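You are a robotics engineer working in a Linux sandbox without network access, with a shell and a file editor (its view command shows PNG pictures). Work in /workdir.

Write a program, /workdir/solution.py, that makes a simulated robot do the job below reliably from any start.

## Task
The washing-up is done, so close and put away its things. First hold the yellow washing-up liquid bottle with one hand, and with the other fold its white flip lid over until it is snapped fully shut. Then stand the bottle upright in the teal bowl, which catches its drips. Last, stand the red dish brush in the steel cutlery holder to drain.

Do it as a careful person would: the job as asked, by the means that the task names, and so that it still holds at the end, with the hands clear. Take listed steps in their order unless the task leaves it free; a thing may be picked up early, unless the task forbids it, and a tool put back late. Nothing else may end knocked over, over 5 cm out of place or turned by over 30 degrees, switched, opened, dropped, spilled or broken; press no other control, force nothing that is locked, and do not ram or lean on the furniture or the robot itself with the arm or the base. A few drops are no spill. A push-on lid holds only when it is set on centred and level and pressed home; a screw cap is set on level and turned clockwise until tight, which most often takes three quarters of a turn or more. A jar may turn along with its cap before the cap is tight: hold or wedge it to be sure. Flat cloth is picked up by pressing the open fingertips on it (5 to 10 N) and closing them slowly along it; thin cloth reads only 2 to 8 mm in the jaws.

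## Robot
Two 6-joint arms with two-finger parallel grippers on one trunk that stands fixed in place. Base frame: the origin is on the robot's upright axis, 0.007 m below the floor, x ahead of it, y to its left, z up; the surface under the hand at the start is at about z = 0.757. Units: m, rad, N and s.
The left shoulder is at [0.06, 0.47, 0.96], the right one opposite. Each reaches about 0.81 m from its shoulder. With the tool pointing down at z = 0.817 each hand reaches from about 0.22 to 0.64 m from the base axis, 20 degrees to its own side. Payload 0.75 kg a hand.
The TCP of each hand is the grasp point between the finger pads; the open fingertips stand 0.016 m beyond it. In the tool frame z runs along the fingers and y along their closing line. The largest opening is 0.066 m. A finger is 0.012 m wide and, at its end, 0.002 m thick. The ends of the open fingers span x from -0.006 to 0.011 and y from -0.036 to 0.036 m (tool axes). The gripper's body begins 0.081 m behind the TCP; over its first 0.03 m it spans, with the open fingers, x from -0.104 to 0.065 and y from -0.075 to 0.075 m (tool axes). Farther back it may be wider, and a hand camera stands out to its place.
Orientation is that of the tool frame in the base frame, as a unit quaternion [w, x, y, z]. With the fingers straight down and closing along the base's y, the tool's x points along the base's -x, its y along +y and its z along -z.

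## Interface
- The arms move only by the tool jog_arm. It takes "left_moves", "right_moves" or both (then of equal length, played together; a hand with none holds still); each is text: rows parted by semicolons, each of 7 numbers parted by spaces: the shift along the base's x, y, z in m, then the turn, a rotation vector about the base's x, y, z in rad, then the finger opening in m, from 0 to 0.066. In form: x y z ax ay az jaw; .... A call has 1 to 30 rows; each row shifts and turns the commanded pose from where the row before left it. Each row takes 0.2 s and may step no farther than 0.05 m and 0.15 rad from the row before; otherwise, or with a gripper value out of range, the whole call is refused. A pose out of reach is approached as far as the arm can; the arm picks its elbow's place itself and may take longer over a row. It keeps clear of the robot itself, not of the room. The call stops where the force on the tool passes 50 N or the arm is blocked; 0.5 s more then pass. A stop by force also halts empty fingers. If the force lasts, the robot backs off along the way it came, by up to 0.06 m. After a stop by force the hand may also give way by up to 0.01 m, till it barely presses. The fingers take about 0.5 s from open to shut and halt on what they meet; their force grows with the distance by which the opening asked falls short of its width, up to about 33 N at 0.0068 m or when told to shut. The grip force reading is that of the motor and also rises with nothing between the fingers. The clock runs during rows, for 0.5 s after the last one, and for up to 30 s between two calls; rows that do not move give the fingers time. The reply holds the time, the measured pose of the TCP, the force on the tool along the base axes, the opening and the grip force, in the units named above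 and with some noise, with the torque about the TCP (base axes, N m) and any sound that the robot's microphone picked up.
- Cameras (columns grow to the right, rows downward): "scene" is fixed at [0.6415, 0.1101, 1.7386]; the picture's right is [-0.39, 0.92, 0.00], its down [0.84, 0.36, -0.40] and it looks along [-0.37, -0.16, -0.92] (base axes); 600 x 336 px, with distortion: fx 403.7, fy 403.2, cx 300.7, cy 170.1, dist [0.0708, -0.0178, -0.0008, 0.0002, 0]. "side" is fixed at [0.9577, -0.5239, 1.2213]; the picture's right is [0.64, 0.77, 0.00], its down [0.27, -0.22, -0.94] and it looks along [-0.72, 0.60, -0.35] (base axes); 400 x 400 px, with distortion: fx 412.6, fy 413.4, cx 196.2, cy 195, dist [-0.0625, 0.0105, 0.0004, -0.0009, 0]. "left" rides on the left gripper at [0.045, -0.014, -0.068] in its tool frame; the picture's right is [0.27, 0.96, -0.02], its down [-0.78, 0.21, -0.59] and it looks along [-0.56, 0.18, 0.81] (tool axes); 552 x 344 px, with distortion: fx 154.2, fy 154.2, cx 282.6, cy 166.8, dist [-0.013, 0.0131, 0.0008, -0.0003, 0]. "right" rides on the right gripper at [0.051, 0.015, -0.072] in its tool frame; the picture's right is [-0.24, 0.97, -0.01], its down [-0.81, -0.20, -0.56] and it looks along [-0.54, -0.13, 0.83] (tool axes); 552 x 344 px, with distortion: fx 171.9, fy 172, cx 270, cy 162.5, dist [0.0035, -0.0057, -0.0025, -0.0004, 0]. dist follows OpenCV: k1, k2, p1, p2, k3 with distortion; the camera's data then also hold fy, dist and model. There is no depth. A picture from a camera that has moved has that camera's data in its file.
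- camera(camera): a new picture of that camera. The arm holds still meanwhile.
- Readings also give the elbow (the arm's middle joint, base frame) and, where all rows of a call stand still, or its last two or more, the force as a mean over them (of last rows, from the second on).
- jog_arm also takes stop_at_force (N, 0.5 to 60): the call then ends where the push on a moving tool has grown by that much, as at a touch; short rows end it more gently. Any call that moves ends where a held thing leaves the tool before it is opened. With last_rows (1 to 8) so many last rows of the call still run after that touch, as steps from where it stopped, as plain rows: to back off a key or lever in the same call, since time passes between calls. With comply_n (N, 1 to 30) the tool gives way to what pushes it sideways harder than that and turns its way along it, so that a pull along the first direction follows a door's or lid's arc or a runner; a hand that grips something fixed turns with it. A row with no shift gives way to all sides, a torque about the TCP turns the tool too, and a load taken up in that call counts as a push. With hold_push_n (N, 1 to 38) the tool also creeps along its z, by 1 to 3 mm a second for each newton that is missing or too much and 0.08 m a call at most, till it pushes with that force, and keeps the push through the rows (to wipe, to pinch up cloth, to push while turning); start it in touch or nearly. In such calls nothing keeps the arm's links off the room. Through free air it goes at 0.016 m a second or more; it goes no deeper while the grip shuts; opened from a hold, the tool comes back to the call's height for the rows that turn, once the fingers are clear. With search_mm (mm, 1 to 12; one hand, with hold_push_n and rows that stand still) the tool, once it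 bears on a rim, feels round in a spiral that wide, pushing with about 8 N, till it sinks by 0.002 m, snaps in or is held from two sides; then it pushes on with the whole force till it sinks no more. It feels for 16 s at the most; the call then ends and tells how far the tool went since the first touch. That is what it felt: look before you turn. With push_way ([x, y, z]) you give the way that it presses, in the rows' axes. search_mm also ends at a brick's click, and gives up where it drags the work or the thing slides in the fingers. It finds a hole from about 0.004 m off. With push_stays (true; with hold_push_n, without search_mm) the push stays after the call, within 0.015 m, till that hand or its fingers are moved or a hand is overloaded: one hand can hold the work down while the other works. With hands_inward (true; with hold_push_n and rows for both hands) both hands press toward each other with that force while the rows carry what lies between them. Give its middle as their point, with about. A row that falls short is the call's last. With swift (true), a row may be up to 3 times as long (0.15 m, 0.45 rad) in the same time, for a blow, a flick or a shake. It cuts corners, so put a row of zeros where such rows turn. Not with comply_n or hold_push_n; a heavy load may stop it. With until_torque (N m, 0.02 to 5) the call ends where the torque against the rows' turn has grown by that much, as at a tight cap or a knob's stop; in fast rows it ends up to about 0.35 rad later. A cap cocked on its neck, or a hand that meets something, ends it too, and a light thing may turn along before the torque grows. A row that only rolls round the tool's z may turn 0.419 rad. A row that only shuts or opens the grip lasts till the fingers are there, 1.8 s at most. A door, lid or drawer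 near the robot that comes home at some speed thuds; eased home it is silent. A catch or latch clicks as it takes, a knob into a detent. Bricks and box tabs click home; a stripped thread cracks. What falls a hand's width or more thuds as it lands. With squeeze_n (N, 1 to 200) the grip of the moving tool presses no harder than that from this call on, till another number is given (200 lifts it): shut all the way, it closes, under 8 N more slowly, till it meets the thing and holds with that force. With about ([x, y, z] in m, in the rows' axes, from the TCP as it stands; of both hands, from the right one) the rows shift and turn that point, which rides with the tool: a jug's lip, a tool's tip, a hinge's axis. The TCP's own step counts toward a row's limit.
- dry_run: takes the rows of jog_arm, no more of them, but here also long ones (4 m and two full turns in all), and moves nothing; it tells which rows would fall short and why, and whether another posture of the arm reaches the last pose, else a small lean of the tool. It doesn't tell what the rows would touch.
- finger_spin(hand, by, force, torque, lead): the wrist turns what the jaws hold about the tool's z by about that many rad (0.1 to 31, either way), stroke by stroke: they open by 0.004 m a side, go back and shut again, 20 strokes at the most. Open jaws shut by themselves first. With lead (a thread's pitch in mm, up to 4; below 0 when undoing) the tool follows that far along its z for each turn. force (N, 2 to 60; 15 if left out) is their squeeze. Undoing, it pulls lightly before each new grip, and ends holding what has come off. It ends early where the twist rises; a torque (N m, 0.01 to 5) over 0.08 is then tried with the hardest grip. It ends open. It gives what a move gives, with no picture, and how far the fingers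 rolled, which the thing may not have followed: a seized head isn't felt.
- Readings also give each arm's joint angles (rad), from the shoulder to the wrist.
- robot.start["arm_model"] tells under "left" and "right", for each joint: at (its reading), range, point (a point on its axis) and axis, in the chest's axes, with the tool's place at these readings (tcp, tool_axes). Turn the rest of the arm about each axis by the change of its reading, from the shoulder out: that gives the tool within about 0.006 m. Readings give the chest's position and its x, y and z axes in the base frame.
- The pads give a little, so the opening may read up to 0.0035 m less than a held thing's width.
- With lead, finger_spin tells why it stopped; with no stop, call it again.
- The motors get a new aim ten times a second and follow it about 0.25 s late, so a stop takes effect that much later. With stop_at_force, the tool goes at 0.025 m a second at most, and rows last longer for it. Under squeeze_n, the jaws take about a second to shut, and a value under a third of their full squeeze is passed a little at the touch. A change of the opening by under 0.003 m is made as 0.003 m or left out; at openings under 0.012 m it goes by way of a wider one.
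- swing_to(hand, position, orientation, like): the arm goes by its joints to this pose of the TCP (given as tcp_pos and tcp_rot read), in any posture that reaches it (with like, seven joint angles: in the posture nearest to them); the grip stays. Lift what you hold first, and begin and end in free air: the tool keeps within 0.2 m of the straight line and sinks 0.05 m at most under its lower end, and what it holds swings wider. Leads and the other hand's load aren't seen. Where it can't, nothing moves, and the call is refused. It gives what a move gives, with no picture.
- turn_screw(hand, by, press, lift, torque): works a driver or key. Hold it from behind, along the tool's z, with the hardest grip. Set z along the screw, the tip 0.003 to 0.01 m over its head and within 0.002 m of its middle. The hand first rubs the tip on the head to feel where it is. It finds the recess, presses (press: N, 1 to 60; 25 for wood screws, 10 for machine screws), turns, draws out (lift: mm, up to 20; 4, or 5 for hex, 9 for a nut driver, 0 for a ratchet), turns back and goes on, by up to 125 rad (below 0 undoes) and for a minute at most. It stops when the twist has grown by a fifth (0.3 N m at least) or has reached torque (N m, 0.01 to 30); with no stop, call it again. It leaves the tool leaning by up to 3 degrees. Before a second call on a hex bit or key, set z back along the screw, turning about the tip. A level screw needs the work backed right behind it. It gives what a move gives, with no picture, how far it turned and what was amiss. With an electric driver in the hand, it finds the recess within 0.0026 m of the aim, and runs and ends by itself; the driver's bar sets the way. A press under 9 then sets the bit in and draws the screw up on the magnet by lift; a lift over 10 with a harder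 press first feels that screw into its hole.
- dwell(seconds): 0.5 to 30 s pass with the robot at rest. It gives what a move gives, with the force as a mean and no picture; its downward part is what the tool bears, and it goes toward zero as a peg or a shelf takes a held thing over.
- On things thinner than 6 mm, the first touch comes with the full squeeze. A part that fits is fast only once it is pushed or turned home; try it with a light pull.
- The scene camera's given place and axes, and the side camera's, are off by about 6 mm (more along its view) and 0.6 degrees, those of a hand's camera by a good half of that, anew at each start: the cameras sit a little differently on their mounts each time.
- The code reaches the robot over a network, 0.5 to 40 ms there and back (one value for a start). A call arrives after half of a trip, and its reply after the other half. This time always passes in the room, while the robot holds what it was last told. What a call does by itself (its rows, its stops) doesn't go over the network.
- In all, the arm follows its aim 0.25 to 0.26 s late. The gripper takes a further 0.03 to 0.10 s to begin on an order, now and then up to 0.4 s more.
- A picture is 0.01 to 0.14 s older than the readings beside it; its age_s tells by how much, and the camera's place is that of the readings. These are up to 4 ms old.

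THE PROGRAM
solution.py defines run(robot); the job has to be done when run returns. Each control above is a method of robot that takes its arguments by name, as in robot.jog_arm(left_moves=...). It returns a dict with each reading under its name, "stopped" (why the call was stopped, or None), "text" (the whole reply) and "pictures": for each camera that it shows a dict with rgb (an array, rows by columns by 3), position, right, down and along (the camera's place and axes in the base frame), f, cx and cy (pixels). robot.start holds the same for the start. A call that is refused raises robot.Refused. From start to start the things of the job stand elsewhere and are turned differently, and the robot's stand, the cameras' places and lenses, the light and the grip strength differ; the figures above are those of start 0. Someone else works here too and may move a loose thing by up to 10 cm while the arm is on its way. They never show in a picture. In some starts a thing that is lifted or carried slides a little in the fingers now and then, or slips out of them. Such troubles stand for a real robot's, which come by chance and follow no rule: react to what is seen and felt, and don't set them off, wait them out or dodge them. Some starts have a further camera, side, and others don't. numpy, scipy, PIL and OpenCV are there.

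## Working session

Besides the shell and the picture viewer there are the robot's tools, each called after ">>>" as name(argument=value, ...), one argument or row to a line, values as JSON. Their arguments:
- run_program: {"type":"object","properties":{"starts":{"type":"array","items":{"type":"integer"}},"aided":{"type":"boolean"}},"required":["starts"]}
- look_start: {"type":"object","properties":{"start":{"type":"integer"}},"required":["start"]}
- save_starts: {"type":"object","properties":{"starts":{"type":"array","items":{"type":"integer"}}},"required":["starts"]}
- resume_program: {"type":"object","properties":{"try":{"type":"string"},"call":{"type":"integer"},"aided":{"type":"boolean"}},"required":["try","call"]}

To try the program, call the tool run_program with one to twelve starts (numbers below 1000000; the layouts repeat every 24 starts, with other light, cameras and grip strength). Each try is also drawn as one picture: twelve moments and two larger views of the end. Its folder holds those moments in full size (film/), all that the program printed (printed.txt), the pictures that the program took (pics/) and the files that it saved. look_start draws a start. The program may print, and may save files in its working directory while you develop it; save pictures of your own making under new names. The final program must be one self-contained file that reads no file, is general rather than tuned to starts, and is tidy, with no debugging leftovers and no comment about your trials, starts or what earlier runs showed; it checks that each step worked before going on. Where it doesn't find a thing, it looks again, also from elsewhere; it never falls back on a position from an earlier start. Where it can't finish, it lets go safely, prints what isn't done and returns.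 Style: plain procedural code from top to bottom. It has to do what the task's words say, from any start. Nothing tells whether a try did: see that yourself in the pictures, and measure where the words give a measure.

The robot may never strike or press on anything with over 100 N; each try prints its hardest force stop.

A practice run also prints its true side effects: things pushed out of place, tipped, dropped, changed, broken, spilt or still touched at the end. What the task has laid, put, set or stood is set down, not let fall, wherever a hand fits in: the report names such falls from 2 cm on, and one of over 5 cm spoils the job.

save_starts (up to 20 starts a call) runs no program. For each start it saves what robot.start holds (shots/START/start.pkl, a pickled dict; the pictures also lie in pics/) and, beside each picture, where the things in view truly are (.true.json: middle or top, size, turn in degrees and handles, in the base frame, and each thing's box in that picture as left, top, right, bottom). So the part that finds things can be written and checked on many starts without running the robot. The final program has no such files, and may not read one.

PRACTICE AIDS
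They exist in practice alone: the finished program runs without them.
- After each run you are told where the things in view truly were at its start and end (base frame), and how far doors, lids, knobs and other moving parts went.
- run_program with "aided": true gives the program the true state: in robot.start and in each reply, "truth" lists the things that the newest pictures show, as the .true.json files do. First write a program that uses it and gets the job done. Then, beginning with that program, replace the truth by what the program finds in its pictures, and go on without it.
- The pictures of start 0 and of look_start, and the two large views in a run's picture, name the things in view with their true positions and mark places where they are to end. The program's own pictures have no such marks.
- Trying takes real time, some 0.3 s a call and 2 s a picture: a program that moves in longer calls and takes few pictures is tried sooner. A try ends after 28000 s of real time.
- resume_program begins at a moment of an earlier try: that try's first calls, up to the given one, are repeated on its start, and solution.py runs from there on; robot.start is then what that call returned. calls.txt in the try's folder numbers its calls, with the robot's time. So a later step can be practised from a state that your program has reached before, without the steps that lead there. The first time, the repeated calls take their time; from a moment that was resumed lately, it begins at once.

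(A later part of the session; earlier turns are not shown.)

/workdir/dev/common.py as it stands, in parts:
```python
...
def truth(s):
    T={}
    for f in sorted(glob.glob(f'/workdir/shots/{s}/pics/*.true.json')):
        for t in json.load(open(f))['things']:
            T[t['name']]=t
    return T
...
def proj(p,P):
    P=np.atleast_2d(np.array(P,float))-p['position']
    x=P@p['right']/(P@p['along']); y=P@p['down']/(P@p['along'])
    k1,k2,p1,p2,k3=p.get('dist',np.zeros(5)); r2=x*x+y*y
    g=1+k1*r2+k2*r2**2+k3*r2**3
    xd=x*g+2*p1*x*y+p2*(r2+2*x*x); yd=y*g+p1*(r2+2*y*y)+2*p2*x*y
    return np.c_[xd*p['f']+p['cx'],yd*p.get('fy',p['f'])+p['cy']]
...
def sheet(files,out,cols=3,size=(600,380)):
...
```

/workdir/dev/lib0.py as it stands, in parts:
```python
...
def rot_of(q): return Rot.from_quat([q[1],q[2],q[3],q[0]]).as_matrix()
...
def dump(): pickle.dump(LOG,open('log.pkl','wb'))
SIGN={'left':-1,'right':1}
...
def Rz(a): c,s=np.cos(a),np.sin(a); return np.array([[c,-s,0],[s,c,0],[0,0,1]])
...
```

>>> run_program(
  starts=[2,3,7],
  aided=true,
)

```text
start 2: the program ran to its end; ended at 88 s after 83 calls; force stops 0; side effects: none; picture: runs/004_start2/film.png
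truly, at the start (base frame, m): washing-up liquid bottle middle [0.423, -0.001, 0.849], turned -159.0 degrees; flip lid middle [0.391, -0.013, 0.947], turned to 150.0 degrees (shut 0.0, open 150.0); bowl top [0.412, 0.154, 0.766], turned -8.0 degrees; dish brush middle [0.245, -0.019, 0.778], turned -90.0 degrees; spoon holder top [0.418, -0.176, 0.763], turned -32.0 degrees; steel spoon holder middle [0.418, -0.176, 0.816], turned -32.0 degrees; teal bowl middle [0.412, 0.154, 0.796], turned -8.0 degrees
truly, at the end (base frame, m): washing-up liquid bottle middle [0.423, -0.001, 0.849], turned -159.0 degrees; flip lid middle [0.391, -0.013, 0.947], turned to 150.0 degrees (shut 0.0, open 150.0); bowl top [0.412, 0.154, 0.766], turned -8.0 degrees; dish brush middle [0.245, -0.019, 0.778], turned -90.0 degrees; spoon holder top [0.418, -0.176, 0.763], turned -32.0 degrees; steel wok turner middle [0.466, -0.47, 0.859], turned -152.0 degrees; big wash pot middle [0.381, -0.517, 0.822], turned -98.0 degrees; white soap tub middle [0.431, -0.829, 1.084], turned 18.0 degrees; steel spoon holder middle [0.418, -0.176, 0.816], turned -32.0 degrees
truly, parts that move: flip lid turns from 0 (shut) to 150 (open) degrees: 150 at the start, 150 to 150 on the way, 150 at the end; blue tap lever turns from 0 (shut) to 90 (open) degrees: 0 at the start, 0 to 0 on the way, 0 at the end
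 0.  ] t 55.1 right [0.3632, -0.0792, 1.0092] F [12.2, 14.5, 2.3] open 0.0661 0.1 q [0.911, 0.216, 0.0, 1.508, -0.002, 1.031, -0.003] stop None {}
swing err [  0.6   1.7 -20.3] rot [-2.   1.6  0.3] like [ 0.77  0.15  0.    1.61  0.46  0.94 -0.86] t 57.2 right [0.3624, -0.0784, 1.0097] F [12.8, 13.1, 1.5] open 0.0661 0.0 q [0.771, 0.188, 0.0, 1.602, 0.445, 0.944, -0.853] stop None {}
swing err [  1.    0.9 -20.5] rot [-2.1  1.5 -0.2] like [ 1.06  0.15  0.    1.61 -0.46  0.94  0.86] t 60.0 right [0.3628, -0.0792, 1.0095] F [9.1, 16.5, 1.2] open 0.0661 0.1 q [1.054, 0.187, 0.0, 1.607, -0.449, 0.939, 0.852] stop None {}
swing err [  0.3   1.  -13. ] rot [-1.5  1.1  0.1] like [ 0.91 -0.13  0.    1.98  0.    0.85  0.  ] t 62.1 right [0.3009, -0.1582, 0.987] F [7.8, 11.9, 1.3] open 0.0661 0.1 q [0.915, -0.094, 0.0, 1.983, -0.003, 0.852, 0.002] stop None {}
swing err [-3.9 -1.5 -7.2] rot [-1.   0.4  0.8] like [0.72 0.11 0.   1.83 1.01 0.6  1.65] t 64.8 right [0.3701, -0.0658, 1.0228] F [-10.0, -8.0, -1.8] open 0.0661 0.0 q [0.726, 0.11, 0.0, 1.841, 1.005, 0.607, 1.644] stop None {}
swing err [ 0.2 -2.3 -5.9] rot [-0.4  0.5 -0.5] like [ 1.1   0.11  0.    1.83 -1.01  0.6  -2.  ] t 69.0 right [0.3742, -0.0666, 1.0241] F [-1.9, -3.7, 2.7] open 0.0661 0.0 q [1.098, 0.112, 0.0, 1.838, -1.012, 0.6, -1.993] stop None {}
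swing err [ 0.1  0.2 -2.2] rot [-0.3  0.1  0.3] like [ 1.13  0.22  0.    1.91  1.27 -0.66  1.97] t 73.4 right [0.3925, -0.0403, 1.0278] F [0.8, -0.2, 4.0] open 0.0661 0.1 q [1.127, 0.218, 0.0, 1.915, 1.257, -0.658, 1.976] stop None {}
swing err [-1.2 -0.6 -6. ] rot [-0.6  0.9  0.1] like [ 0.69  0.22  0.    1.91 -1.27 -0.66 -1.97] t 77.7 right [0.3912, -0.0411, 1.024] F [-8.2, -5.7, 0.4] open 0.0661 0.1 q [0.695, 0.22, 0.0, 1.918, -1.272, -0.661, -1.963] stop None {}
swing err [-0.5 -0.7 -8.1] rot [-0.9  0.6  0.2] like [0.91 0.33 0.   1.19 0.   0.84 1.57] t 81.8 right [0.4225, -0.0017, 1.0919] F [-12.5, -14.0, -7.1] open 0.0661 0.0 q [0.911, 0.332, 0.0, 1.203, 0.005, 0.841, 1.562] stop None {}
swing err [ 0.  -0.9 -8.5] rot [-0.8  0.6 -0. ] like [ 0.91  0.33  0.    1.19  0.    0.84 -1.57] t 85.6 right [0.423, -0.0019, 1.0915] F [-8.5, -11.6, -5.5] open 0.0661 0.1 q [0.911, 0.332, 0.0, 1.201, -0.002, 0.843, -1.571] stop None {}
swing err [ 5.3  2.1 -5. ] rot [-0.2  1.   0.4] like [ 0.1  -0.48  0.    1.77 -0.03  1.51  0.1 ] t 88.3 right [0.3353, -0.4479, 1.145] F [9.6, 2.0, 7.0] open 0.0661 0.0 q [0.106, -0.454, 0.0, 1.763, -0.037, 1.504, 0.094] stop None {}

start 3: the program ran to its end; ended at 89 s after 83 calls; force stops 0; side effects: none; picture: runs/004_start3/film.png
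truly, at the start (base frame, m): washing-up liquid bottle middle [0.459, -0.002, 0.836], turned -123.0 degrees; flip lid middle [0.441, -0.031, 0.935], turned to 150.0 degrees (shut 0.0, open 150.0); bowl top [0.529, 0.246, 0.753], turned -138.0 degrees; dish brush middle [0.327, -0.003, 0.766], turned 102.0 degrees; spoon holder top [0.457, -0.167, 0.75], turned -179.0 degrees; steel spoon holder middle [0.457, -0.167, 0.804], turned -179.0 degrees; teal bowl middle [0.529, 0.246, 0.783], turned -138.0 degrees; steel wok turner middle [0.469, -0.409, 0.847], turned -134.0 degrees
truly, at the end (base frame, m): washing-up liquid bottle middle [0.459, -0.002, 0.836], turned -123.0 degrees; flip lid middle [0.441, -0.031, 0.935], turned to 150.0 degrees (shut 0.0, open 150.0); bowl top [0.529, 0.246, 0.753], turned -138.0 degrees; dish brush middle [0.327, -0.003, 0.766], turned 102.0 degrees; spoon holder top [0.457, -0.167, 0.75], turned -179.0 degrees; blue tap lever middle [0.342, -0.642, 1.198], turned to 0.0 degrees (shut 0.0, open 90.0); steel wok turner middle [0.469, -0.409, 0.847], turned -134.0 degrees; big wash pot middle [0.403, -0.479, 0.809], turned -80.0 degrees; white soap tub middle [0.443, -0.823, 1.072], turned 21.0 degrees; tumbler middle [0.558, 0.517, 0.792], turned -101.0 degrees
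truly, parts that move: flip lid turns from 0 (shut) to 150 (open) degrees: 150 at the start, 150 to 150 on the way, 150 at the end; blue tap lever turns from 0 (shut) to 90 (open) degrees: 0 at the start, 0 to 0 on the way, 0 at the end
41 0.   1.05 0.  ] t 55.7 right [0.3955, -0.0776, 1.0082] F [13.9, 16.8, 4.0] open 0.066 0.0 q [0.864, 0.29, 0.0, 1.408, 0.002, 1.054, -0.014] stop None {}
swing err [  0.4   1.9 -21.6] rot [-2.   1.6  0.1] like [ 0.73  0.22  0.    1.51  0.44  0.96 -0.83] t 57.9 right [0.3945, -0.0762, 1.0084] F [15.5, 15.1, 2.9] open 0.066 0.1 q [0.733, 0.26, 0.0, 1.506, 0.433, 0.963, -0.827] stop None {}
swing err [  0.4  -0.3 -20.9] rot [-2.   1.7 -0.1] like [ 1.    0.22  0.    1.51 -0.44  0.96  0.83] t 60.6 right [0.3945, -0.0784, 1.0091] F [1.8, 1.3, -4.7] open 0.066 0.1 q [0.998, 0.253, 0.0, 1.513, -0.435, 0.962, 0.827] stop None {}
swing err [ -0.    1.4 -13.3] rot [-1.8  1.4  0. ] like [ 0.86 -0.06  0.    1.91  0.    0.86  0.  ] t 62.8 right [0.3292, -0.1528, 0.9867] F [10.1, 12.9, 3.3] open 0.066 0.0 q [0.867, -0.023, 0.0, 1.899, -0.002, 0.871, 0.0] stop None {}
swing err [-5.2 -1.1 -9.2] rot [-1.1  0.6  0.7] like [0.69 0.17 0.   1.74 0.98 0.6  1.69] t 65.5 right [0.4019, -0.064, 1.0208] F [-12.1, -10.2, -1.1] open 0.066 0.1 q [0.691, 0.175, 0.0, 1.759, 0.981, 0.606, 1.684] stop None {}
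swing err [-0.4 -3.7 -8.4] rot [-0.3  1.  -0.7] like [ 1.04  0.17  0.    1.74 -0.98  0.6  -2.04] t 69.8 right [0.4067, -0.0666, 1.0216] F [-4.7, -10.8, -0.3] open 0.066 0.1 q [1.038, 0.176, 0.0, 1.754, -0.976, 0.604, -2.033] stop None {}
swing err [ 0.8  0.6 -3. ] rot [-0.5  0.1  0.3] like [ 1.07  0.28  0.    1.82  1.29 -0.65  1.93] t 74.2 right [0.4274, -0.0394, 1.027] F [2.8, 1.3, 5.2] open 0.066 0.0 q [1.068, 0.281, 0.0, 1.82, 1.288, -0.637, 1.927] stop None {}
swing err [-1.5  1.3 -6.6] rot [-0.4  1.   0.3] like [ 0.66  0.28  0.    1.82 -1.29 -0.65 -1.93] t 78.6 right [0.4251, -0.0387, 1.0234] F [-1.4, 0.1, 2.1] open 0.066 0.0 q [0.661, 0.286, 0.0, 1.82, -1.302, -0.648, -1.916] stop None {}
swing err [ 1.1 -2.5 -9.7] rot [-0.9  0.4 -0.2] like [0.86 0.41 0.   1.05 0.   0.89 1.57] t 82.7 right [0.4601, -0.0045, 1.0903] F [-15.2, -18.8, -10.2] open 0.066 0.1 q [0.862, 0.417, 0.0, 1.075, -0.003, 0.881, 1.569] stop None {}
swing err [ 1.3 -1.  -9.6] rot [-0.7  0.9 -0.5] like [ 0.86  0.41  0.    1.05  0.    0.89 -1.57] t 86.5 right [0.4603, -0.003, 1.0904] F [1.3, 0.6, 4.4] open 0.066 0.0 q [0.862, 0.424, 0.0, 1.063, -0.002, 0.888, -1.564] stop None {}
swing err [ 5.4  1.6 -4.2] rot [-0.3  0.8  0.8] like [ 0.1  -0.48  0.    1.77 -0.03  1.51  0.1 ] t 89.3 right [0.3354, -0.4484, 1.1458] F [11.6, 1.2, 8.4] open 0.066 0.1 q [0.103, -0.456, 0.0, 1.761, -0.035, 1.504, 0.086] stop None {}

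start 7: the program ran to its end; ended at 87 s after 83 calls; force stops 0; side effects: none; picture: runs/004_start7/film.png
truly, at the start (base frame, m): washing-up liquid bottle middle [0.442, -0.026, 0.843], turned -133.0 degrees; flip lid middle [0.419, -0.051, 0.942], turned to 150.0 degrees (shut 0.0, open 150.0); bowl top [0.406, 0.213, 0.76], turned 72.0 degrees; dish brush middle [0.305, -0.04, 0.773], turned -84.0 degrees; spoon holder top [0.462, -0.223, 0.757], turned -4.0 degrees; steel spoon holder middle [0.462, -0.223, 0.811], turned -4.0 degrees; teal bowl middle [0.406, 0.213, 0.79], turned 72.0 degrees; flask cup middle [0.614, -0.306, 0.985], turned 19.0 degrees; vacuum flask middle [0.614, -0.306, 0.88], turned 19.0 degrees; big wash pot middle [0.474, -0.462, 0.816], turned -121.0 degrees; steel wok turner middle [0.571, -0.454, 0.854], turned -176.0 degrees
truly, at the end (base frame, m): washing-up liquid bottle middle [0.442, -0.026, 0.843], turned -133.0 degrees; flip lid middle [0.419, -0.051, 0.942], turned to 150.0 degrees (shut 0.0, open 150.0); bowl top [0.406, 0.213, 0.76], turned 72.0 degrees; dish brush middle [0.305, -0.04, 0.773], turned -84.0 degrees; spoon holder top [0.462, -0.223, 0.757], turned -4.0 degrees; blue tap lever middle [0.394, -0.605, 1.205], turned to 0.0 degrees (shut 0.0, open 90.0); flask cup middle [0.614, -0.306, 0.985], turned 19.0 degrees; white soap tub middle [0.447, -0.769, 1.079], turned 3.0 degrees; big wash pot middle [0.474, -0.462, 0.816], turned -121.0 degrees; steel wok turner middle [0.571, -0.454, 0.854], turned -176.0 degrees; vacuum flask middle [0.614, -0.306, 0.88], turned 19.0 degrees; steel spoon holder middle [0.462, -0.223, 0.811], turned -4.0 degrees; teal bowl middle [0.406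, 0.213, 0.79], turned 72.0 degrees
truly, parts that move: flip lid turns from 0 (shut) to 150 (open) degrees: 150 at the start, 150 to 150 on the way, 150 at the end; blue tap lever turns from 0 (shut) to 90 (open) degrees: 0 at the start, 0 to 0 on the way, 0 at the end
01 0.  ] t 54.3 right [0.3778, -0.1004, 1.0105] F [12.2, 14.6, 3.1] open 0.0659 0.1 q [0.86, 0.19, 0.0, 1.541, 0.002, 1.019, -0.007] stop None {}
swing err [  0.6   1.4 -18.8] rot [-1.9  1.6 -0.1] like [ 0.71  0.12  0.    1.64  0.46  0.93 -0.86] t 56.4 right [0.3774, -0.1004, 1.0112] F [11.8, 12.7, 2.9] open 0.0659 0.1 q [0.719, 0.162, 0.0, 1.637, 0.447, 0.935, -0.853] stop None {}
swing err [  1.2   0.7 -18.9] rot [-2.   1.4 -0. ] like [ 1.01  0.12  0.    1.64 -0.46  0.93  0.86] t 59.1 right [0.378, -0.1011, 1.0111] F [6.2, 9.3, -1.1] open 0.0659 0.1 q [1.005, 0.161, 0.0, 1.639, -0.454, 0.934, 0.857] stop None {}
swing err [ -0.1   1.3 -11.8] rot [-1.7  1.4 -0.2] like [ 0.86 -0.15  0.    2.01  0.    0.85  0.  ] t 61.2 right [0.3115, -0.1763, 0.9882] F [7.6, 12.4, 2.0] open 0.0659 0.1 q [0.864, -0.117, 0.0, 2.002, -0.003, 0.859, 0.009] stop None {}
swing err [-4.7 -0.9 -7.5] rot [-1.   0.4  1. ] like [0.67 0.08 0.   1.86 1.02 0.6  1.64] t 63.8 right [0.3851, -0.0875, 1.0225] F [-10.7, -7.5, 0.5] open 0.0659 0.1 q [0.672, 0.087, 0.0, 1.873, 1.019, 0.606, 1.627] stop None {}
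swing err [-0.3 -2.9 -6.3] rot [-0.5  0.6 -0.5] like [ 1.05  0.08  0.    1.86 -1.02  0.6  -1.99] t 67.9 right [0.3895, -0.0895, 1.0237] F [-2.2, -8.0, 0.3] open 0.0659 0.1 q [1.051, 0.089, 0.0, 1.869, -1.026, 0.6, -1.976] stop None {}
swing err [ 0.9 -0.2 -2.8] rot [-0.6  0.3  0.1] like [ 1.08  0.2   0.    1.94  1.26 -0.67  1.99] t 72.2 right [0.4103, -0.0641, 1.0272] F [1.6, -0.9, 4.9] open 0.0659 0.0 q [1.079, 0.199, 0.0, 1.941, 1.264, -0.663, 1.974] stop None {}
swing err [-1.2  0.7 -4.2] rot [-0.4  0.6  0.1] like [ 0.64  0.2   0.    1.94 -1.26 -0.67 -1.99] t 76.6 right [0.4082, -0.0632, 1.0258] F [-2.6, 0.6, 3.0] open 0.0659 0.0 q [0.641, 0.201, 0.0, 1.944, -1.26, -0.67, -1.981] stop None {}
swing err [ 0.5 -1.9 -9.2] rot [-1.   0.4  0.2] like [0.86 0.3  0.   1.23 0.   0.82 1.57] t 80.6 right [0.4425, -0.0279, 1.0908] F [-10.0, -13.4, -7.5] open 0.0659 0.1 q [0.857, 0.302, 0.0, 1.248, 0.002, 0.826, 1.56] stop None {}
swing err [ 0.6 -1.7 -8.8] rot [-0.8  0.8 -0.2] like [ 0.86  0.3   0.    1.23  0.    0.82 -1.57] t 84.3 right [0.4426, -0.0277, 1.0912] F [-8.5, -11.2, -5.0] open 0.0659 0.0 q [0.859, 0.304, 0.0, 1.244, -0.002, 0.829, -1.569] stop None {}
swing err [ 5.2  2.1 -4.7] rot [-0.3  1.2  0.8] like [ 0.1  -0.48  0.    1.77 -0.03  1.51  0.1 ] t 87.0 right [0.3352, -0.4479, 1.1453] F [11.2, 2.1, 7.7] open 0.0659 0.1 q [0.101, -0.452, 0.0, 1.759, -0.031, 1.508, 0.086] stop None {}
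```

```bash
cd /workdir/dev; grep -h -E "refused|no ik" ../runs/004*/printed.txt; python3 -c "
from common import *
fs=sorted(glob.glob('../runs/004_start2/pics/*.png'))[4:]
sheet(fs[:14]+fs[17:19],'../pics/a.png',4,(480,300))
"
```

```text
(no output)
```

View /workdir/pics/a.png

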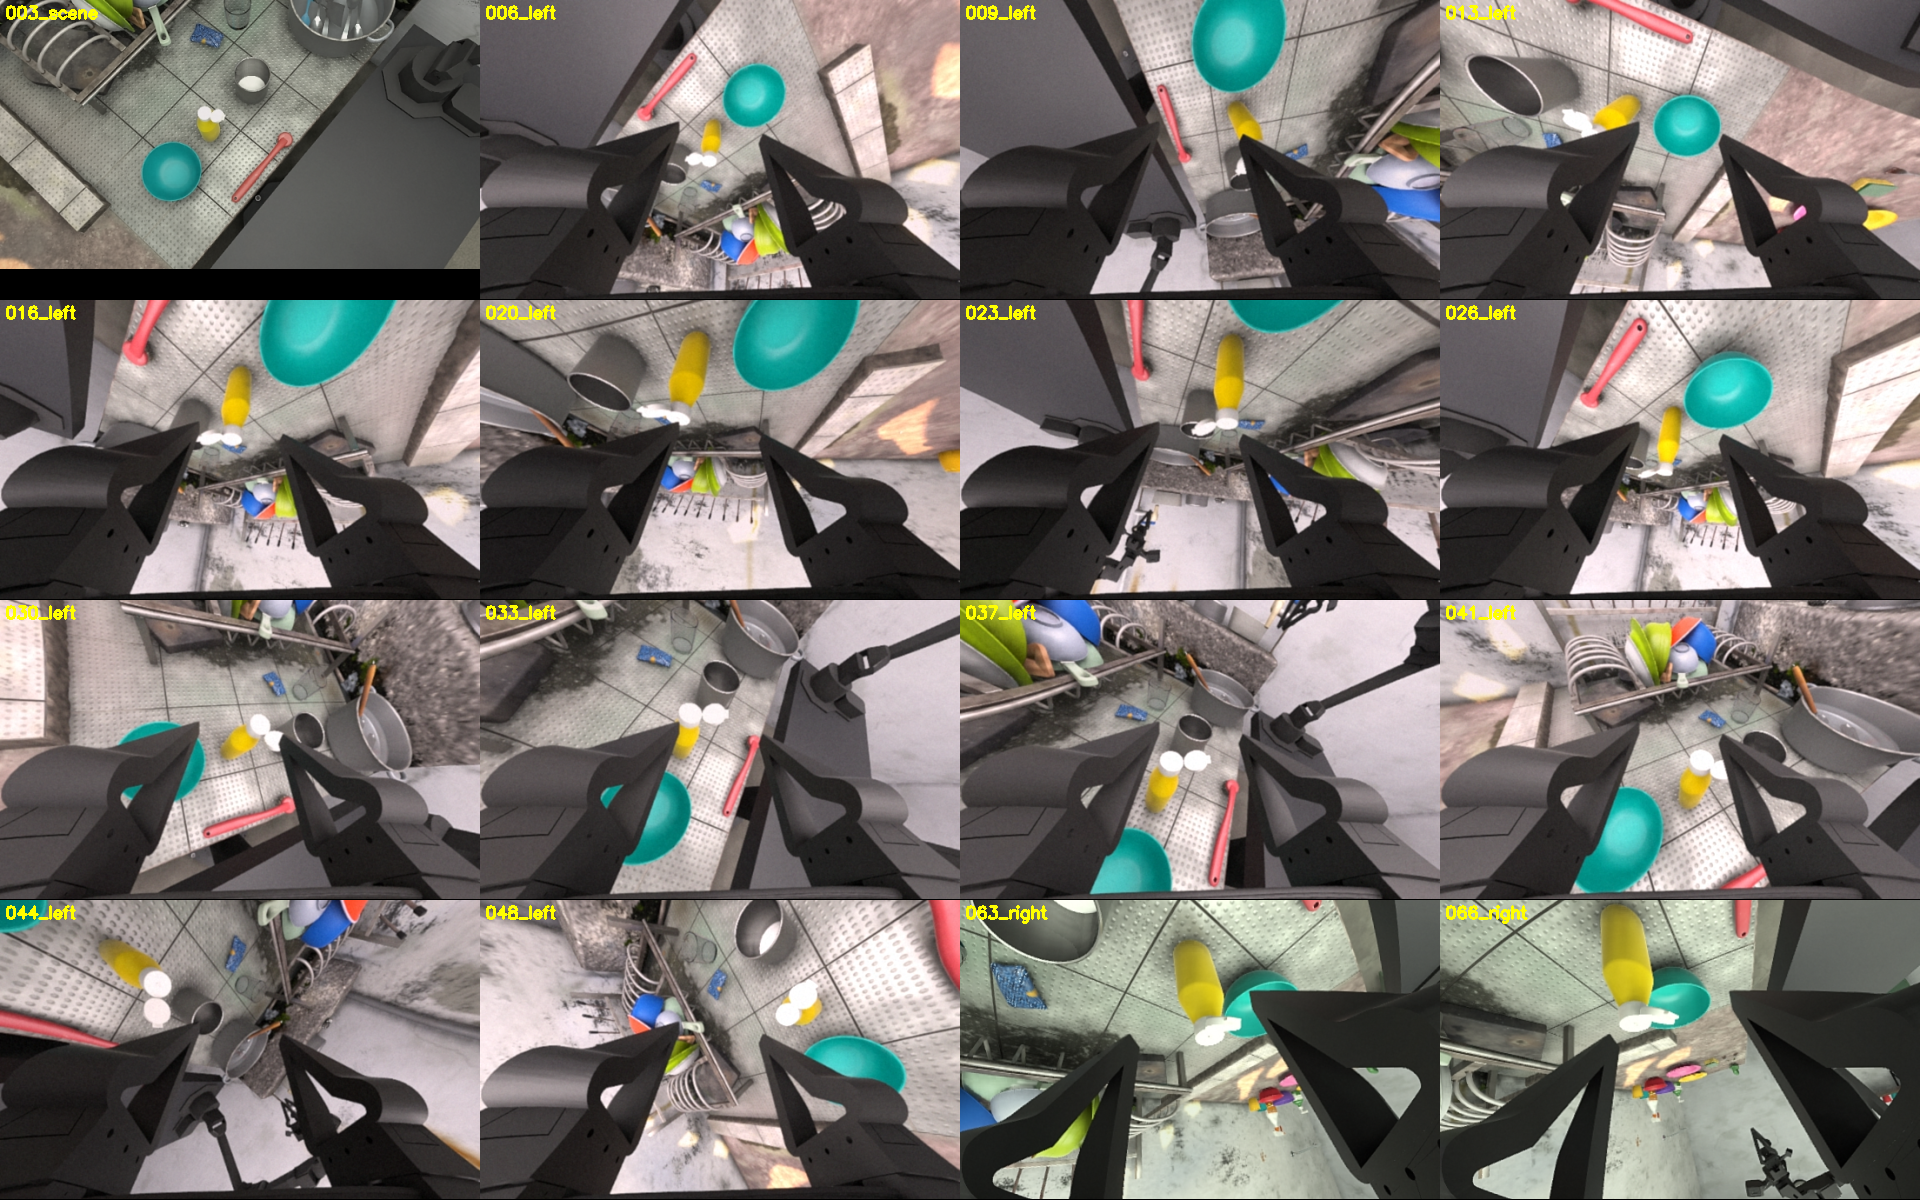

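```bash
cd /workdir/dev; cat > vis0.py <<'E'
from common import *
from lib0 import *
from scipy.optimize import least_squares
from scipy import ndimage as ndi
def tint(rgb,kind):
    im=cv2.GaussianBlur(rgb.astype(np.float32),(0,0),0.6); r,g,b=im[...,0],im[...,1],im[...,2]
    hsv=cv2.cvtColor(im/255,cv2.COLOR_RGB2HSV); h,s,v=hsv[...,0],hsv[...,1],hsv[...,2]
    if kind=='bottle': c=np.minimum(r,g)-b; core=(h>36)&(h<78)&(s>0.5)&(c>25)
    if kind=='bowl': c=np.minimum(g,b)-r; core=(h>158)&(h<202)&(s>0.45)&(c>25)
    if kind=='brush': c=r-np.maximum(g,b); core=((h>340)|(h<18))&(s>0.33)&(c>22)
    return c,core
def blob_edge(rgb,kind,near):
    c,core=tint(rgb,kind)
    hi=cv2.dilate(np.where(core,c,0),np.ones((5,5)))
    d=np.maximum(c,0)-0.5*np.maximum(hi,20); m=(d>0)&(hi>0)
    d=np.where(m,d,np.minimum(d,-1e-3))
    lab,n=ndi.label(m)
    if n==0: return np.zeros((0,2))
    cnt=np.bincount(lab[near>0],minlength=n+1); cnt[0]=0
    if cnt.max()<30: return np.zeros((0,2))
    m=ndi.binary_fill_holes(lab==cnt.argmax())
    y,x=np.nonzero(m[:,1:]!=m[:,:-1]); a=np.c_[x+d[y,x]/(d[y,x]-d[y,x+1]),y]
    y,x=np.nonzero(m[1:]!=m[:-1]); b=np.c_[x,y+d[y,x]/(d[y,x]-d[y+1,x])]
    return np.r_[a,b]
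def sd(pts,uv):
    H=uv[cv2.convexHull(uv.astype(np.float32),returnPoints=False)[:,0]]
    e=np.roll(H,-1,0)-H; n=np.c_[e[:,1],-e[:,0]]; n/=np.linalg.norm(n,axis=1)[:,None]+1e-12
    return (pts@n.T-(n*H).sum(1)).max(1)
A=np.linspace(0,2*np.pi,48,endpoint=False)
def rings(prof): return np.vstack([np.c_[a*np.cos(A),b*np.sin(A),np.full(len(A),z)] for z,a,b in prof])
def hullmask(p,P,grow=0):
    m=np.zeros(p['rgb'].shape[:2],np.uint8)
    D=P-p['position']; P=P[(D@p['along'])>0.33*np.linalg.norm(D,axis=1)]
    if len(P)>2:
        H=cv2.convexHull(np.round(proj(p,P)).astype(np.int32)); cv2.fillConvexPoly(m,H,1)
        if grow: cv2.polylines(m,[H],True,1,2*grow)
    return m
def finger(o,s):
    secs=[(0.017,-0.004,0.010,0.003),(-0.03,-0.012,0.016,0.020),(-0.042,-0.014,0.018,0.038),(-0.06,-0.016,0.02,0.042),(-0.08,-0.016,0.02,0.036)]
    z=np.linspace(-0.08,0.017,30); S_=np.array(secs)[::-1]
    x0,x1,t=[np.interp(z,S_[:,0],S_[:,i]) for i in(1,2,3)]
    return np.stack([np.c_[x,s*(o/2+y),z] for x in(x0,x1) for y in(0*t,t/2,t)],1)
def finger_mask(p,l,h,grow=5):
    P=np.array(l[h+'_tcp_pos']);R=rot_of(l[h+'_tcp_rot']);m=0
    for s in(-1,1):
        F=finger(l[h+'_opening'],s)@R.T+P
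        for i in range(len(F)-1): m=m|hullmask(p,F[i:i+2].reshape(-1,3),grow)
    return m
def moved(p,x,about):
    Q=Rot.from_rotvec(x[3:]).as_matrix()
    return dict(p,position=about+x[:3]+Q@(p['position']-about),right=Q@p['right'],down=Q@p['down'],along=Q@p['along'])
E
cat > fit0.py <<'E'
from vis0 import *
from scipy.sparse import lil_matrix
import sys
runs=[('003_start0',0),('004_start2',2),('004_start3',3),('004_start7',7)]
BX=np.array([-0.125,-0.12,-0.11,-0.08,-0.05,-0.02,0.01,0.04,0.065,0.09])
sh0=np.r_[0.0255,0.032,0.108,0.155,0.016,0.017,0.162,0.018,0.006,  0.04,0.058,0.068,0.073,0.076,0.075,
  [0.004,0.008,0.01,0.011,0.012,0.011,0.009,0.007,0.007,0.007],[0.008,0.008,0.008,0.011,0.015,0.02,0.025,0.03,0.032,0.032],0.102,0.02,0.028]
def models(s):
    a,b,z1,z2,ra,rb,zc,rc,ch=s[:9]
    body=rings([(0,a-ch,b-ch),(ch,a,b),(z1,a,b),(z2,ra,rb)]); neck=rings([(z2-0.005,0.0145,0.0145),(zc+0.003,0.0145,0.0145)]); cap=rings([(zc,rc,rc),(0.18,rc,rc)])
    bowl=rings([(z,r,r) for z,r in zip([0,0.018,0.037,0.056,s[14]],s[9:14])])
    w=s[15:25];z=s[25:35];a_=A[::4]
    sec=[np.c_[np.full(12,x),ww*np.cos(a_),zz+0.75*ww*np.sin(a_)] for x,ww,zz in zip(BX,w,z)]
    br=[np.r_[sec[i],sec[i+1]] for i in range(9)]+[rings([(s[37]-0.004,s[36],s[36]),(s[37]+0.004,s[36],s[36]),(s[37]+0.011,0.01,0.01)])+[s[35],0,0]]
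    return dict(body=body,neck=neck,cap=cap,bowl=bowl,brush=br)
def place(P,t): return P@Rz(np.radians(t['yaw'])).T+[t['centre'][0],t['centre'][1],t['foot_top_z'][0]]
N={'bottle':'washing-up liquid bottle','bowl':'teal bowl','brush':'dish brush'}
V=[];M=models(sh0)
for run,s in runs:
    T=truth(s); L=pickle.load(open(f'../runs/{run}/log.pkl','rb'))
    for c,r,l in L[1:]+[(c,L[0][1],L[0][1]) for c in('left','right','side')]:
        p=r['pictures'][c]
        if s==0 and c in('scene','side','right') and l['t']>0: continue
        fm=finger_mask(p,l,c) if c in SIGN else np.zeros(p['rgb'].shape[:2],np.uint8)
        E={}
        lid=hullmask(p,np.array(T['flip lid']['centre'])+rings([(-0.01,0.024,0.024),(0.012,0.024,0.024)]),6)
        for k,P in(('bottle',M['body']),('bowl',M['bowl']),('brush',np.vstack(M['brush']))):
            e=blob_edge(p['rgb'],k,hullmask(p,place(P,T[N[k]]),8))
            ij=np.round(e).astype(int); e=e[(fm|(lid if l['t']==0 or s else 0))[ij[:,1],ij[:,0]]==0]
            if len(e)>40: E[k]=e[::max(1,len(e)//120)]
        if E: V.append(dict(p=p,E=E,T=T,c=c,l=l,s=s,about=np.array(l[c+'_tcp_pos']) if c in SIGN else p['position'],fm=fm))
def res(v,x,M):
    p=moved(v['p'],x,v['about']);T=v['T'];o=[]
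    for k,e in v['E'].items():
        f=lambda P: sd(e,proj(p,place(P,T[N[k]])))
        o.append(np.maximum(np.minimum(f(M['body']),f(M['neck'])),-f(M['cap'])) if k=='bottle' else f(M['bowl']) if k=='bowl' else np.min([f(b) for b in M['brush']],0))
    return np.r_[np.concatenate(o),x[:3]/0.012,x[3:]/(0.1 if v['c'] in SIGN else 0.02)]
if __name__=='__main__':
    X=[]
    for v in V:
        x=np.zeros(6)
        for fs in(5,1): x=least_squares(lambda x:res(v,x,M),x,loss='cauchy',f_scale=fs,x_scale=[.01]*3+[.03]*3,max_nfev=30).x
        X.append(x)
    ns=len(sh0); x0=np.r_[sh0,np.ravel(X)]
    def F(x):
        M=models(x[:ns]); return np.r_[np.concatenate([res(v,x[ns+6*i:ns+6*i+6],M) for i,v in enumerate(V)]),(x[:ns]-sh0)/0.005]
    lens=[len(res(v,X[i],M)) for i,v in enumerate(V)];off=np.r_[0,np.cumsum(lens)]
    x=x0
    for it in range(10):
        r=F(x);J=np.zeros((len(r),len(x)))
        for j in range(ns): d=x.copy();d[j]+=1e-5;J[:,j]=(F(d)-r)/1e-5
        for j in range(6):
            d=x.copy();d[ns+j::6]+=1e-5;g=(F(d)-r)/1e-5
            for i in range(len(V)): J[off[i]:off[i+1],ns+6*i+j]=g[off[i]:off[i+1]]
        w=1/(1+(r/0.6)**2)
        for i in range(len(V)): w[off[i+1]-6:off[i+1]]=1
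        w[-ns:]=1
        x=x-np.linalg.solve(J.T@(J*w[:,None]),J.T@(w*r))
    print(np.median(abs(r)))
    np.set_printoptions(suppress=True,linewidth=200)
    print(np.round(x[:ns]*1000,1)); M=models(x[:ns]); ims=[]
    out=[]
    for i,v in enumerate(V):
        xi=x[ns+6*i:ns+6*i+6]
        if v['s'] in(2,7): print(v['s'],v['c'],''.join(k[:3] for k in v['E']),np.round(xi[:3]*1000,1),np.round(np.degrees(xi[3:]),1),'tool',np.round(np.degrees(rot_of(v['l'][v['c']+'_tcp_rot']).T@xi[3:]),1) if v['c'] in SIGN else '',round(np.median(abs(res(v,xi,M))),2))
        out.append((v['s'],v['c'],list(v['E']),xi,v['l'].get(v['c']+'_joint angles')))
        im=v['p']['rgb'][:,:,::-1].copy(); p=moved(v['p'],xi,v['about'])
        cv2.drawContours(im,cv2.findContours(v['fm'],cv2.RETR_LIST,1)[0],-1,(255,0,255),1)
        for k,P in [('bottle',M['body']),('bottle',M['cap']),('bowl',M['bowl'])]+[('brush',b) for b in M['brush']]:
            if k in v['E']: cv2.polylines(im,[cv2.convexHull(np.round(proj(p,place(P,v['T'][N[k]]))*16).astype(np.int32))],True,(255,0,0),1,cv2.LINE_AA,4)
        ims.append(im)
    pickle.dump(out,open('fit0.pkl','wb'))
    sheet([ims[i] for i in(2,3,4,10,13,27,40,55,70)],'../pics/a.png')
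E
time python3 fit0.py
```

```text
0.17125950229234377
[ 24.9  31.5 116.3 156.8  13.1  17.1 162.1  16.8   9.   37.1  60.1  68.9  75.1  77.7  75.5   5.2  10.4  11.7  12.4  12.5  10.8   8.6   8.1   9.3  11.7   8.9   7.8  10.1  12.4  15.9  22.1  29.5  35.1
  36.9  33.2  97.3  20.4  30.7]
2 scene botbowbru [-10.7  -2.5  -8.7] [-0.5 -0.8  0.7] tool  0.12
2 left botbowbru [1.6 2.  7.3] [-1.3  1.3  0.6] tool [ 1.9 -0.2 -0.6] 0.19
2 left botbowbru [ 1.6 -3.7  7.1] [-1.8  1.   1.2] tool [ 0.2 -2.  -1.2] 0.16
2 left botbowbru [-2.6  6.1  7.1] [-1.6  1.8  0.8] tool [ 1.4  2.  -0.9] 0.15
2 left botbowbru [6.1 4.7 7.3] [-1.5  2.2  1.3] tool [ 1.9  0.2 -2.2] 0.12
2 left botbow [1.7 9.2 5. ] [-1.5  2.4  1.5] tool [ 1.1  1.7 -2.5] 0.13
2 left botbowbru [9.1 1.8 9.6] [-1.6  1.7  1.5] tool [ 0.8 -1.4 -2.3] 0.21
2 left botbowbru [3.  5.  6.4] [-1.8  1.5  1.7] tool [ 1.5 -0.5 -2.5] 0.16
2 left botbru [-2.7  0.1  2.8] [-1.8  1.8  1.7] tool [ 0.1 -0.8 -3. ] 0.25
2 left botbowbru [-2.2  3.9  9.9] [-2.4  1.6  1.7] tool [-0.2  2.  -2.7] 0.15
2 left botbowbru [0.6 7.1 8.7] [-2.4  1.2  2.1] tool [ 1.2  2.4 -2.2] 0.18
2 left botbowbru [-0.1  2.9 -1.9] [-1.4  1.9  2.3] tool [ 1.4 -1.3 -2.7] 0.17
2 left botbowbru [ 3.7 -0.4 10.6] [-1.5  1.9  0.9] tool [-0.1 -1.2 -2.3] 0.22
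2 left bowbru [-1.5  5.9 -2.1] [-1.1  2.3  0.4] tool [-0.5  1.5 -2. ] 0.18
2 right botbowbru [ 0.5  5.4 -1.3] [0.9 0.1 5.3] tool [-0.6 -0.6 -5.3] 0.17
2 right botbowbru [2.4 3.2 1. ] [-0.9 -1.2  5. ] tool [ 0.6 -1.2 -5. ] 0.26
2 right botbowbru [-5.3  4.6  1.5] [0.3 0.7 5.5] tool [-0.7 -0.7 -5.5] 0.2
2 right botbowbru [ 5.9  7.1 -1.1] [-0.5 -0.6  4.9] tool [-1.2  0.1 -4.8] 0.29
2 right botbowbru [0.6 5.2 2.2] [ 1.  -1.9  4.6] tool [-1.1 -1.1 -4.9] 0.24
2 right botbow [ 8.2  2.5 -2.6] [-2.1 -1.4  4.7] tool [-0.5 -0.7 -5.3] 0.18
2 right botbowbru [4.4 6.9 0.5] [-0.5 -1.   4.4] tool [-0.7 -0.2 -4.5] 0.18
2 right botbowbru [ 4.5 -5.3 -3.8] [-1.3 -3.9  2.8] tool [-0.  -0.5 -4.9] 0.13
2 right bowbru [  3.1 -11.6  -8. ] [-3.9 -0.5  2.3] tool [-0.1 -1.3 -4.3] 0.18
2 right botbowbru [ 7.1 -7.4 -6.4] [-1.3 -4.4  0.5] tool [-0.8 -0.2 -4.5] 0.19
2 right botbow [ 8.2 -1.6  3.6] [-3.1 -2.5  3.1] tool [ 0.9 -0.6 -4.9] 0.53
2 right botbow [-3.1  1.5  7. ] [-3.2 -0.8  4. ] tool [-2.  -0.9 -4.7] 0.59
2 left bowbru [-8.   5.4  6.3] [-1.4  1.   0.5] tool [ 1.4  1.  -0.5] 0.19
2 right botbowbru [ 8.4  0.5 -3.2] [0.2 0.2 5.5] tool [-0.2  0.2 -5.5] 0.27
2 side botbowbru [-5.3  2.1 -4.4] [-0.2  0.2  0.2] tool  0.18
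7 scene botbowbru [-9.4  4.1  7.3] [-0.1  0.   0.4] tool  0.11
7 left botbowbru [ 1.9 -1.8  1.7] [ 1.5 -2.9 -0.1] tool [-3.2 -0.6  0. ] 0.15
7 left botbowbru [ 1.1 -2.6  1.1] [ 1.4 -3.2 -0.8] tool [-2.5  2.5  0.9] 0.16
7 left botbowbru [ 1.2 -1.2  2. ] [ 1.7 -2.8 -0.8] tool [-1.3 -3.   0.9] 0.21
7 left botbowbru [ 0.8 -1.6  2. ] [ 1.6 -3.  -1.1] tool [-2.7 -0.6  2.3] 0.18
7 left botbow [-1.6 -2.   5.2] [ 1.2 -2.9 -1.8] tool [-0.9 -2.2  2.7] 0.09
7 left botbru [ 2.1 -4.  -2.5] [ 2.3 -2.3 -1.1] tool [-1.6  2.   2.2] 0.15
7 left botbowbru [ 1.4 -1.   2. ] [ 1.5 -2.8 -1.7] tool [-2.2 -0.5  2.7] 0.13
7 left botbru [ -7.3 -10.5   3.6] [ 1.8 -2.5 -2.4] tool [-0.6  1.4  3.6] 0.24
7 left botbowbru [-5.9 -0.8 -3.3] [ 2.  -2.3 -1.5] tool [ 0.6 -1.4  3. ] 0.15
7 left botbru [-13.   -5.6  -6.8] [ 1.8 -1.3 -3.1] tool [-2.2 -1.9  2.4] 0.12
7 left botbowbru [ -7.3 -10.1   1.4] [ 2.3 -2.4 -1.7] tool [-0.6  1.2  3.5] 0.16
7 left botbru [ -1.4 -14.9  -0.1] [ 4.9 -2.6 -1.4] tool [2.3 2.7 4.5] 0.33
7 left botbowbru [-1.4 -1.9  0.3] [ 1.9 -2.6 -0.6] tool [ 0.1 -1.9  2.7] 0.46
7 right botbru [ 8.4  8.8 -2.8] [ 0.1  1.9 -1.6] tool [-1.5  1.2  1.5] 0.31
7 right botbowbru [11.8  1.1 -0.8] [ 0.8  2.3 -1.5] tool [-0.4  2.3  1.6] 0.19
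7 right botbowbru [-2.2  4.6 -4.4] [ 0.7  0.9 -1.7] tool [-0.6 -0.9  1.7] 0.2
7 right botbowbru [ 3.5  5.4 -0.6] [ 1.1  1.3 -1.9] tool [-0.9 -0.   2.5] 0.3
7 right botbowbru [2.  6.4 2.5] [ 0.8  1.7 -1.9] tool [-0.5 -0.5  2.6] 0.23
7 right botbow [7.8 2.4 0.8] [ 1.1  1.8 -1.5] tool [-0.6  1.4  2.1] 0.23
7 right botbru [5.3 4.9 0.9] [ 1.1  1.6 -1.8] tool [-1.   0.2  2.4] 0.22
7 right bowbru [ 6.3 -0.6 -0.2] [ 0.7  1.5 -1.7] tool [-0.4  0.2  2.3] 0.16
7 right bowbru [ 3.6 -2.1 -3.8] [ 0.8  1.3 -1.3] tool [-0.1 -0.9  1.8] 0.18
7 right bru [13.1 -4.6 -4.4] [ 1.1  2.3 -1.6] tool [-0.7 -1.8  2.3] 0.15
7 right bowbru [ 7.3  1.2 -2.1] [ 0.9  2.1 -1.1] tool [-0.3  0.3  2.5] 0.19
7 right botbowbru [ 7.4 -3.7  2. ] [ 1.9  1.6 -0.9] tool [-0.4  1.1  2.4] 0.17
7 right botbowbru [-4.2  3.9 -2.4] [ 1.1  1.2 -1.3] tool [ 0.1 -0.2  2.1] 0.19
7 left bowbru [ 0.5 -3.4  1. ] [ 1.5 -3.1 -0.3] tool [-1.5 -3.1  0.3] 0.2
7 right botbowbru [ 8.9  4.6 -0.5] [ 0.4  1.5 -1.6] tool [-0.4  1.5  1.6] 0.22
7 side botbowbru [-5.9  5.9  2.8] [-0.2 -0.1  0.4] tool  0.19/workdir/dev/fit0.py:70: RuntimeWarning: invalid value encountered in cast
  if k in v['E']: cv2.polylines(im,[cv2.convexHull(np.round(proj(p,place(P,v['T'][N[k]]))*16).astype(np.int32))],True,(255,0,0),1,cv2.LINE_AA,4)

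real	0m58.582s
user	0m59.610s
sys	0m2.076s
```

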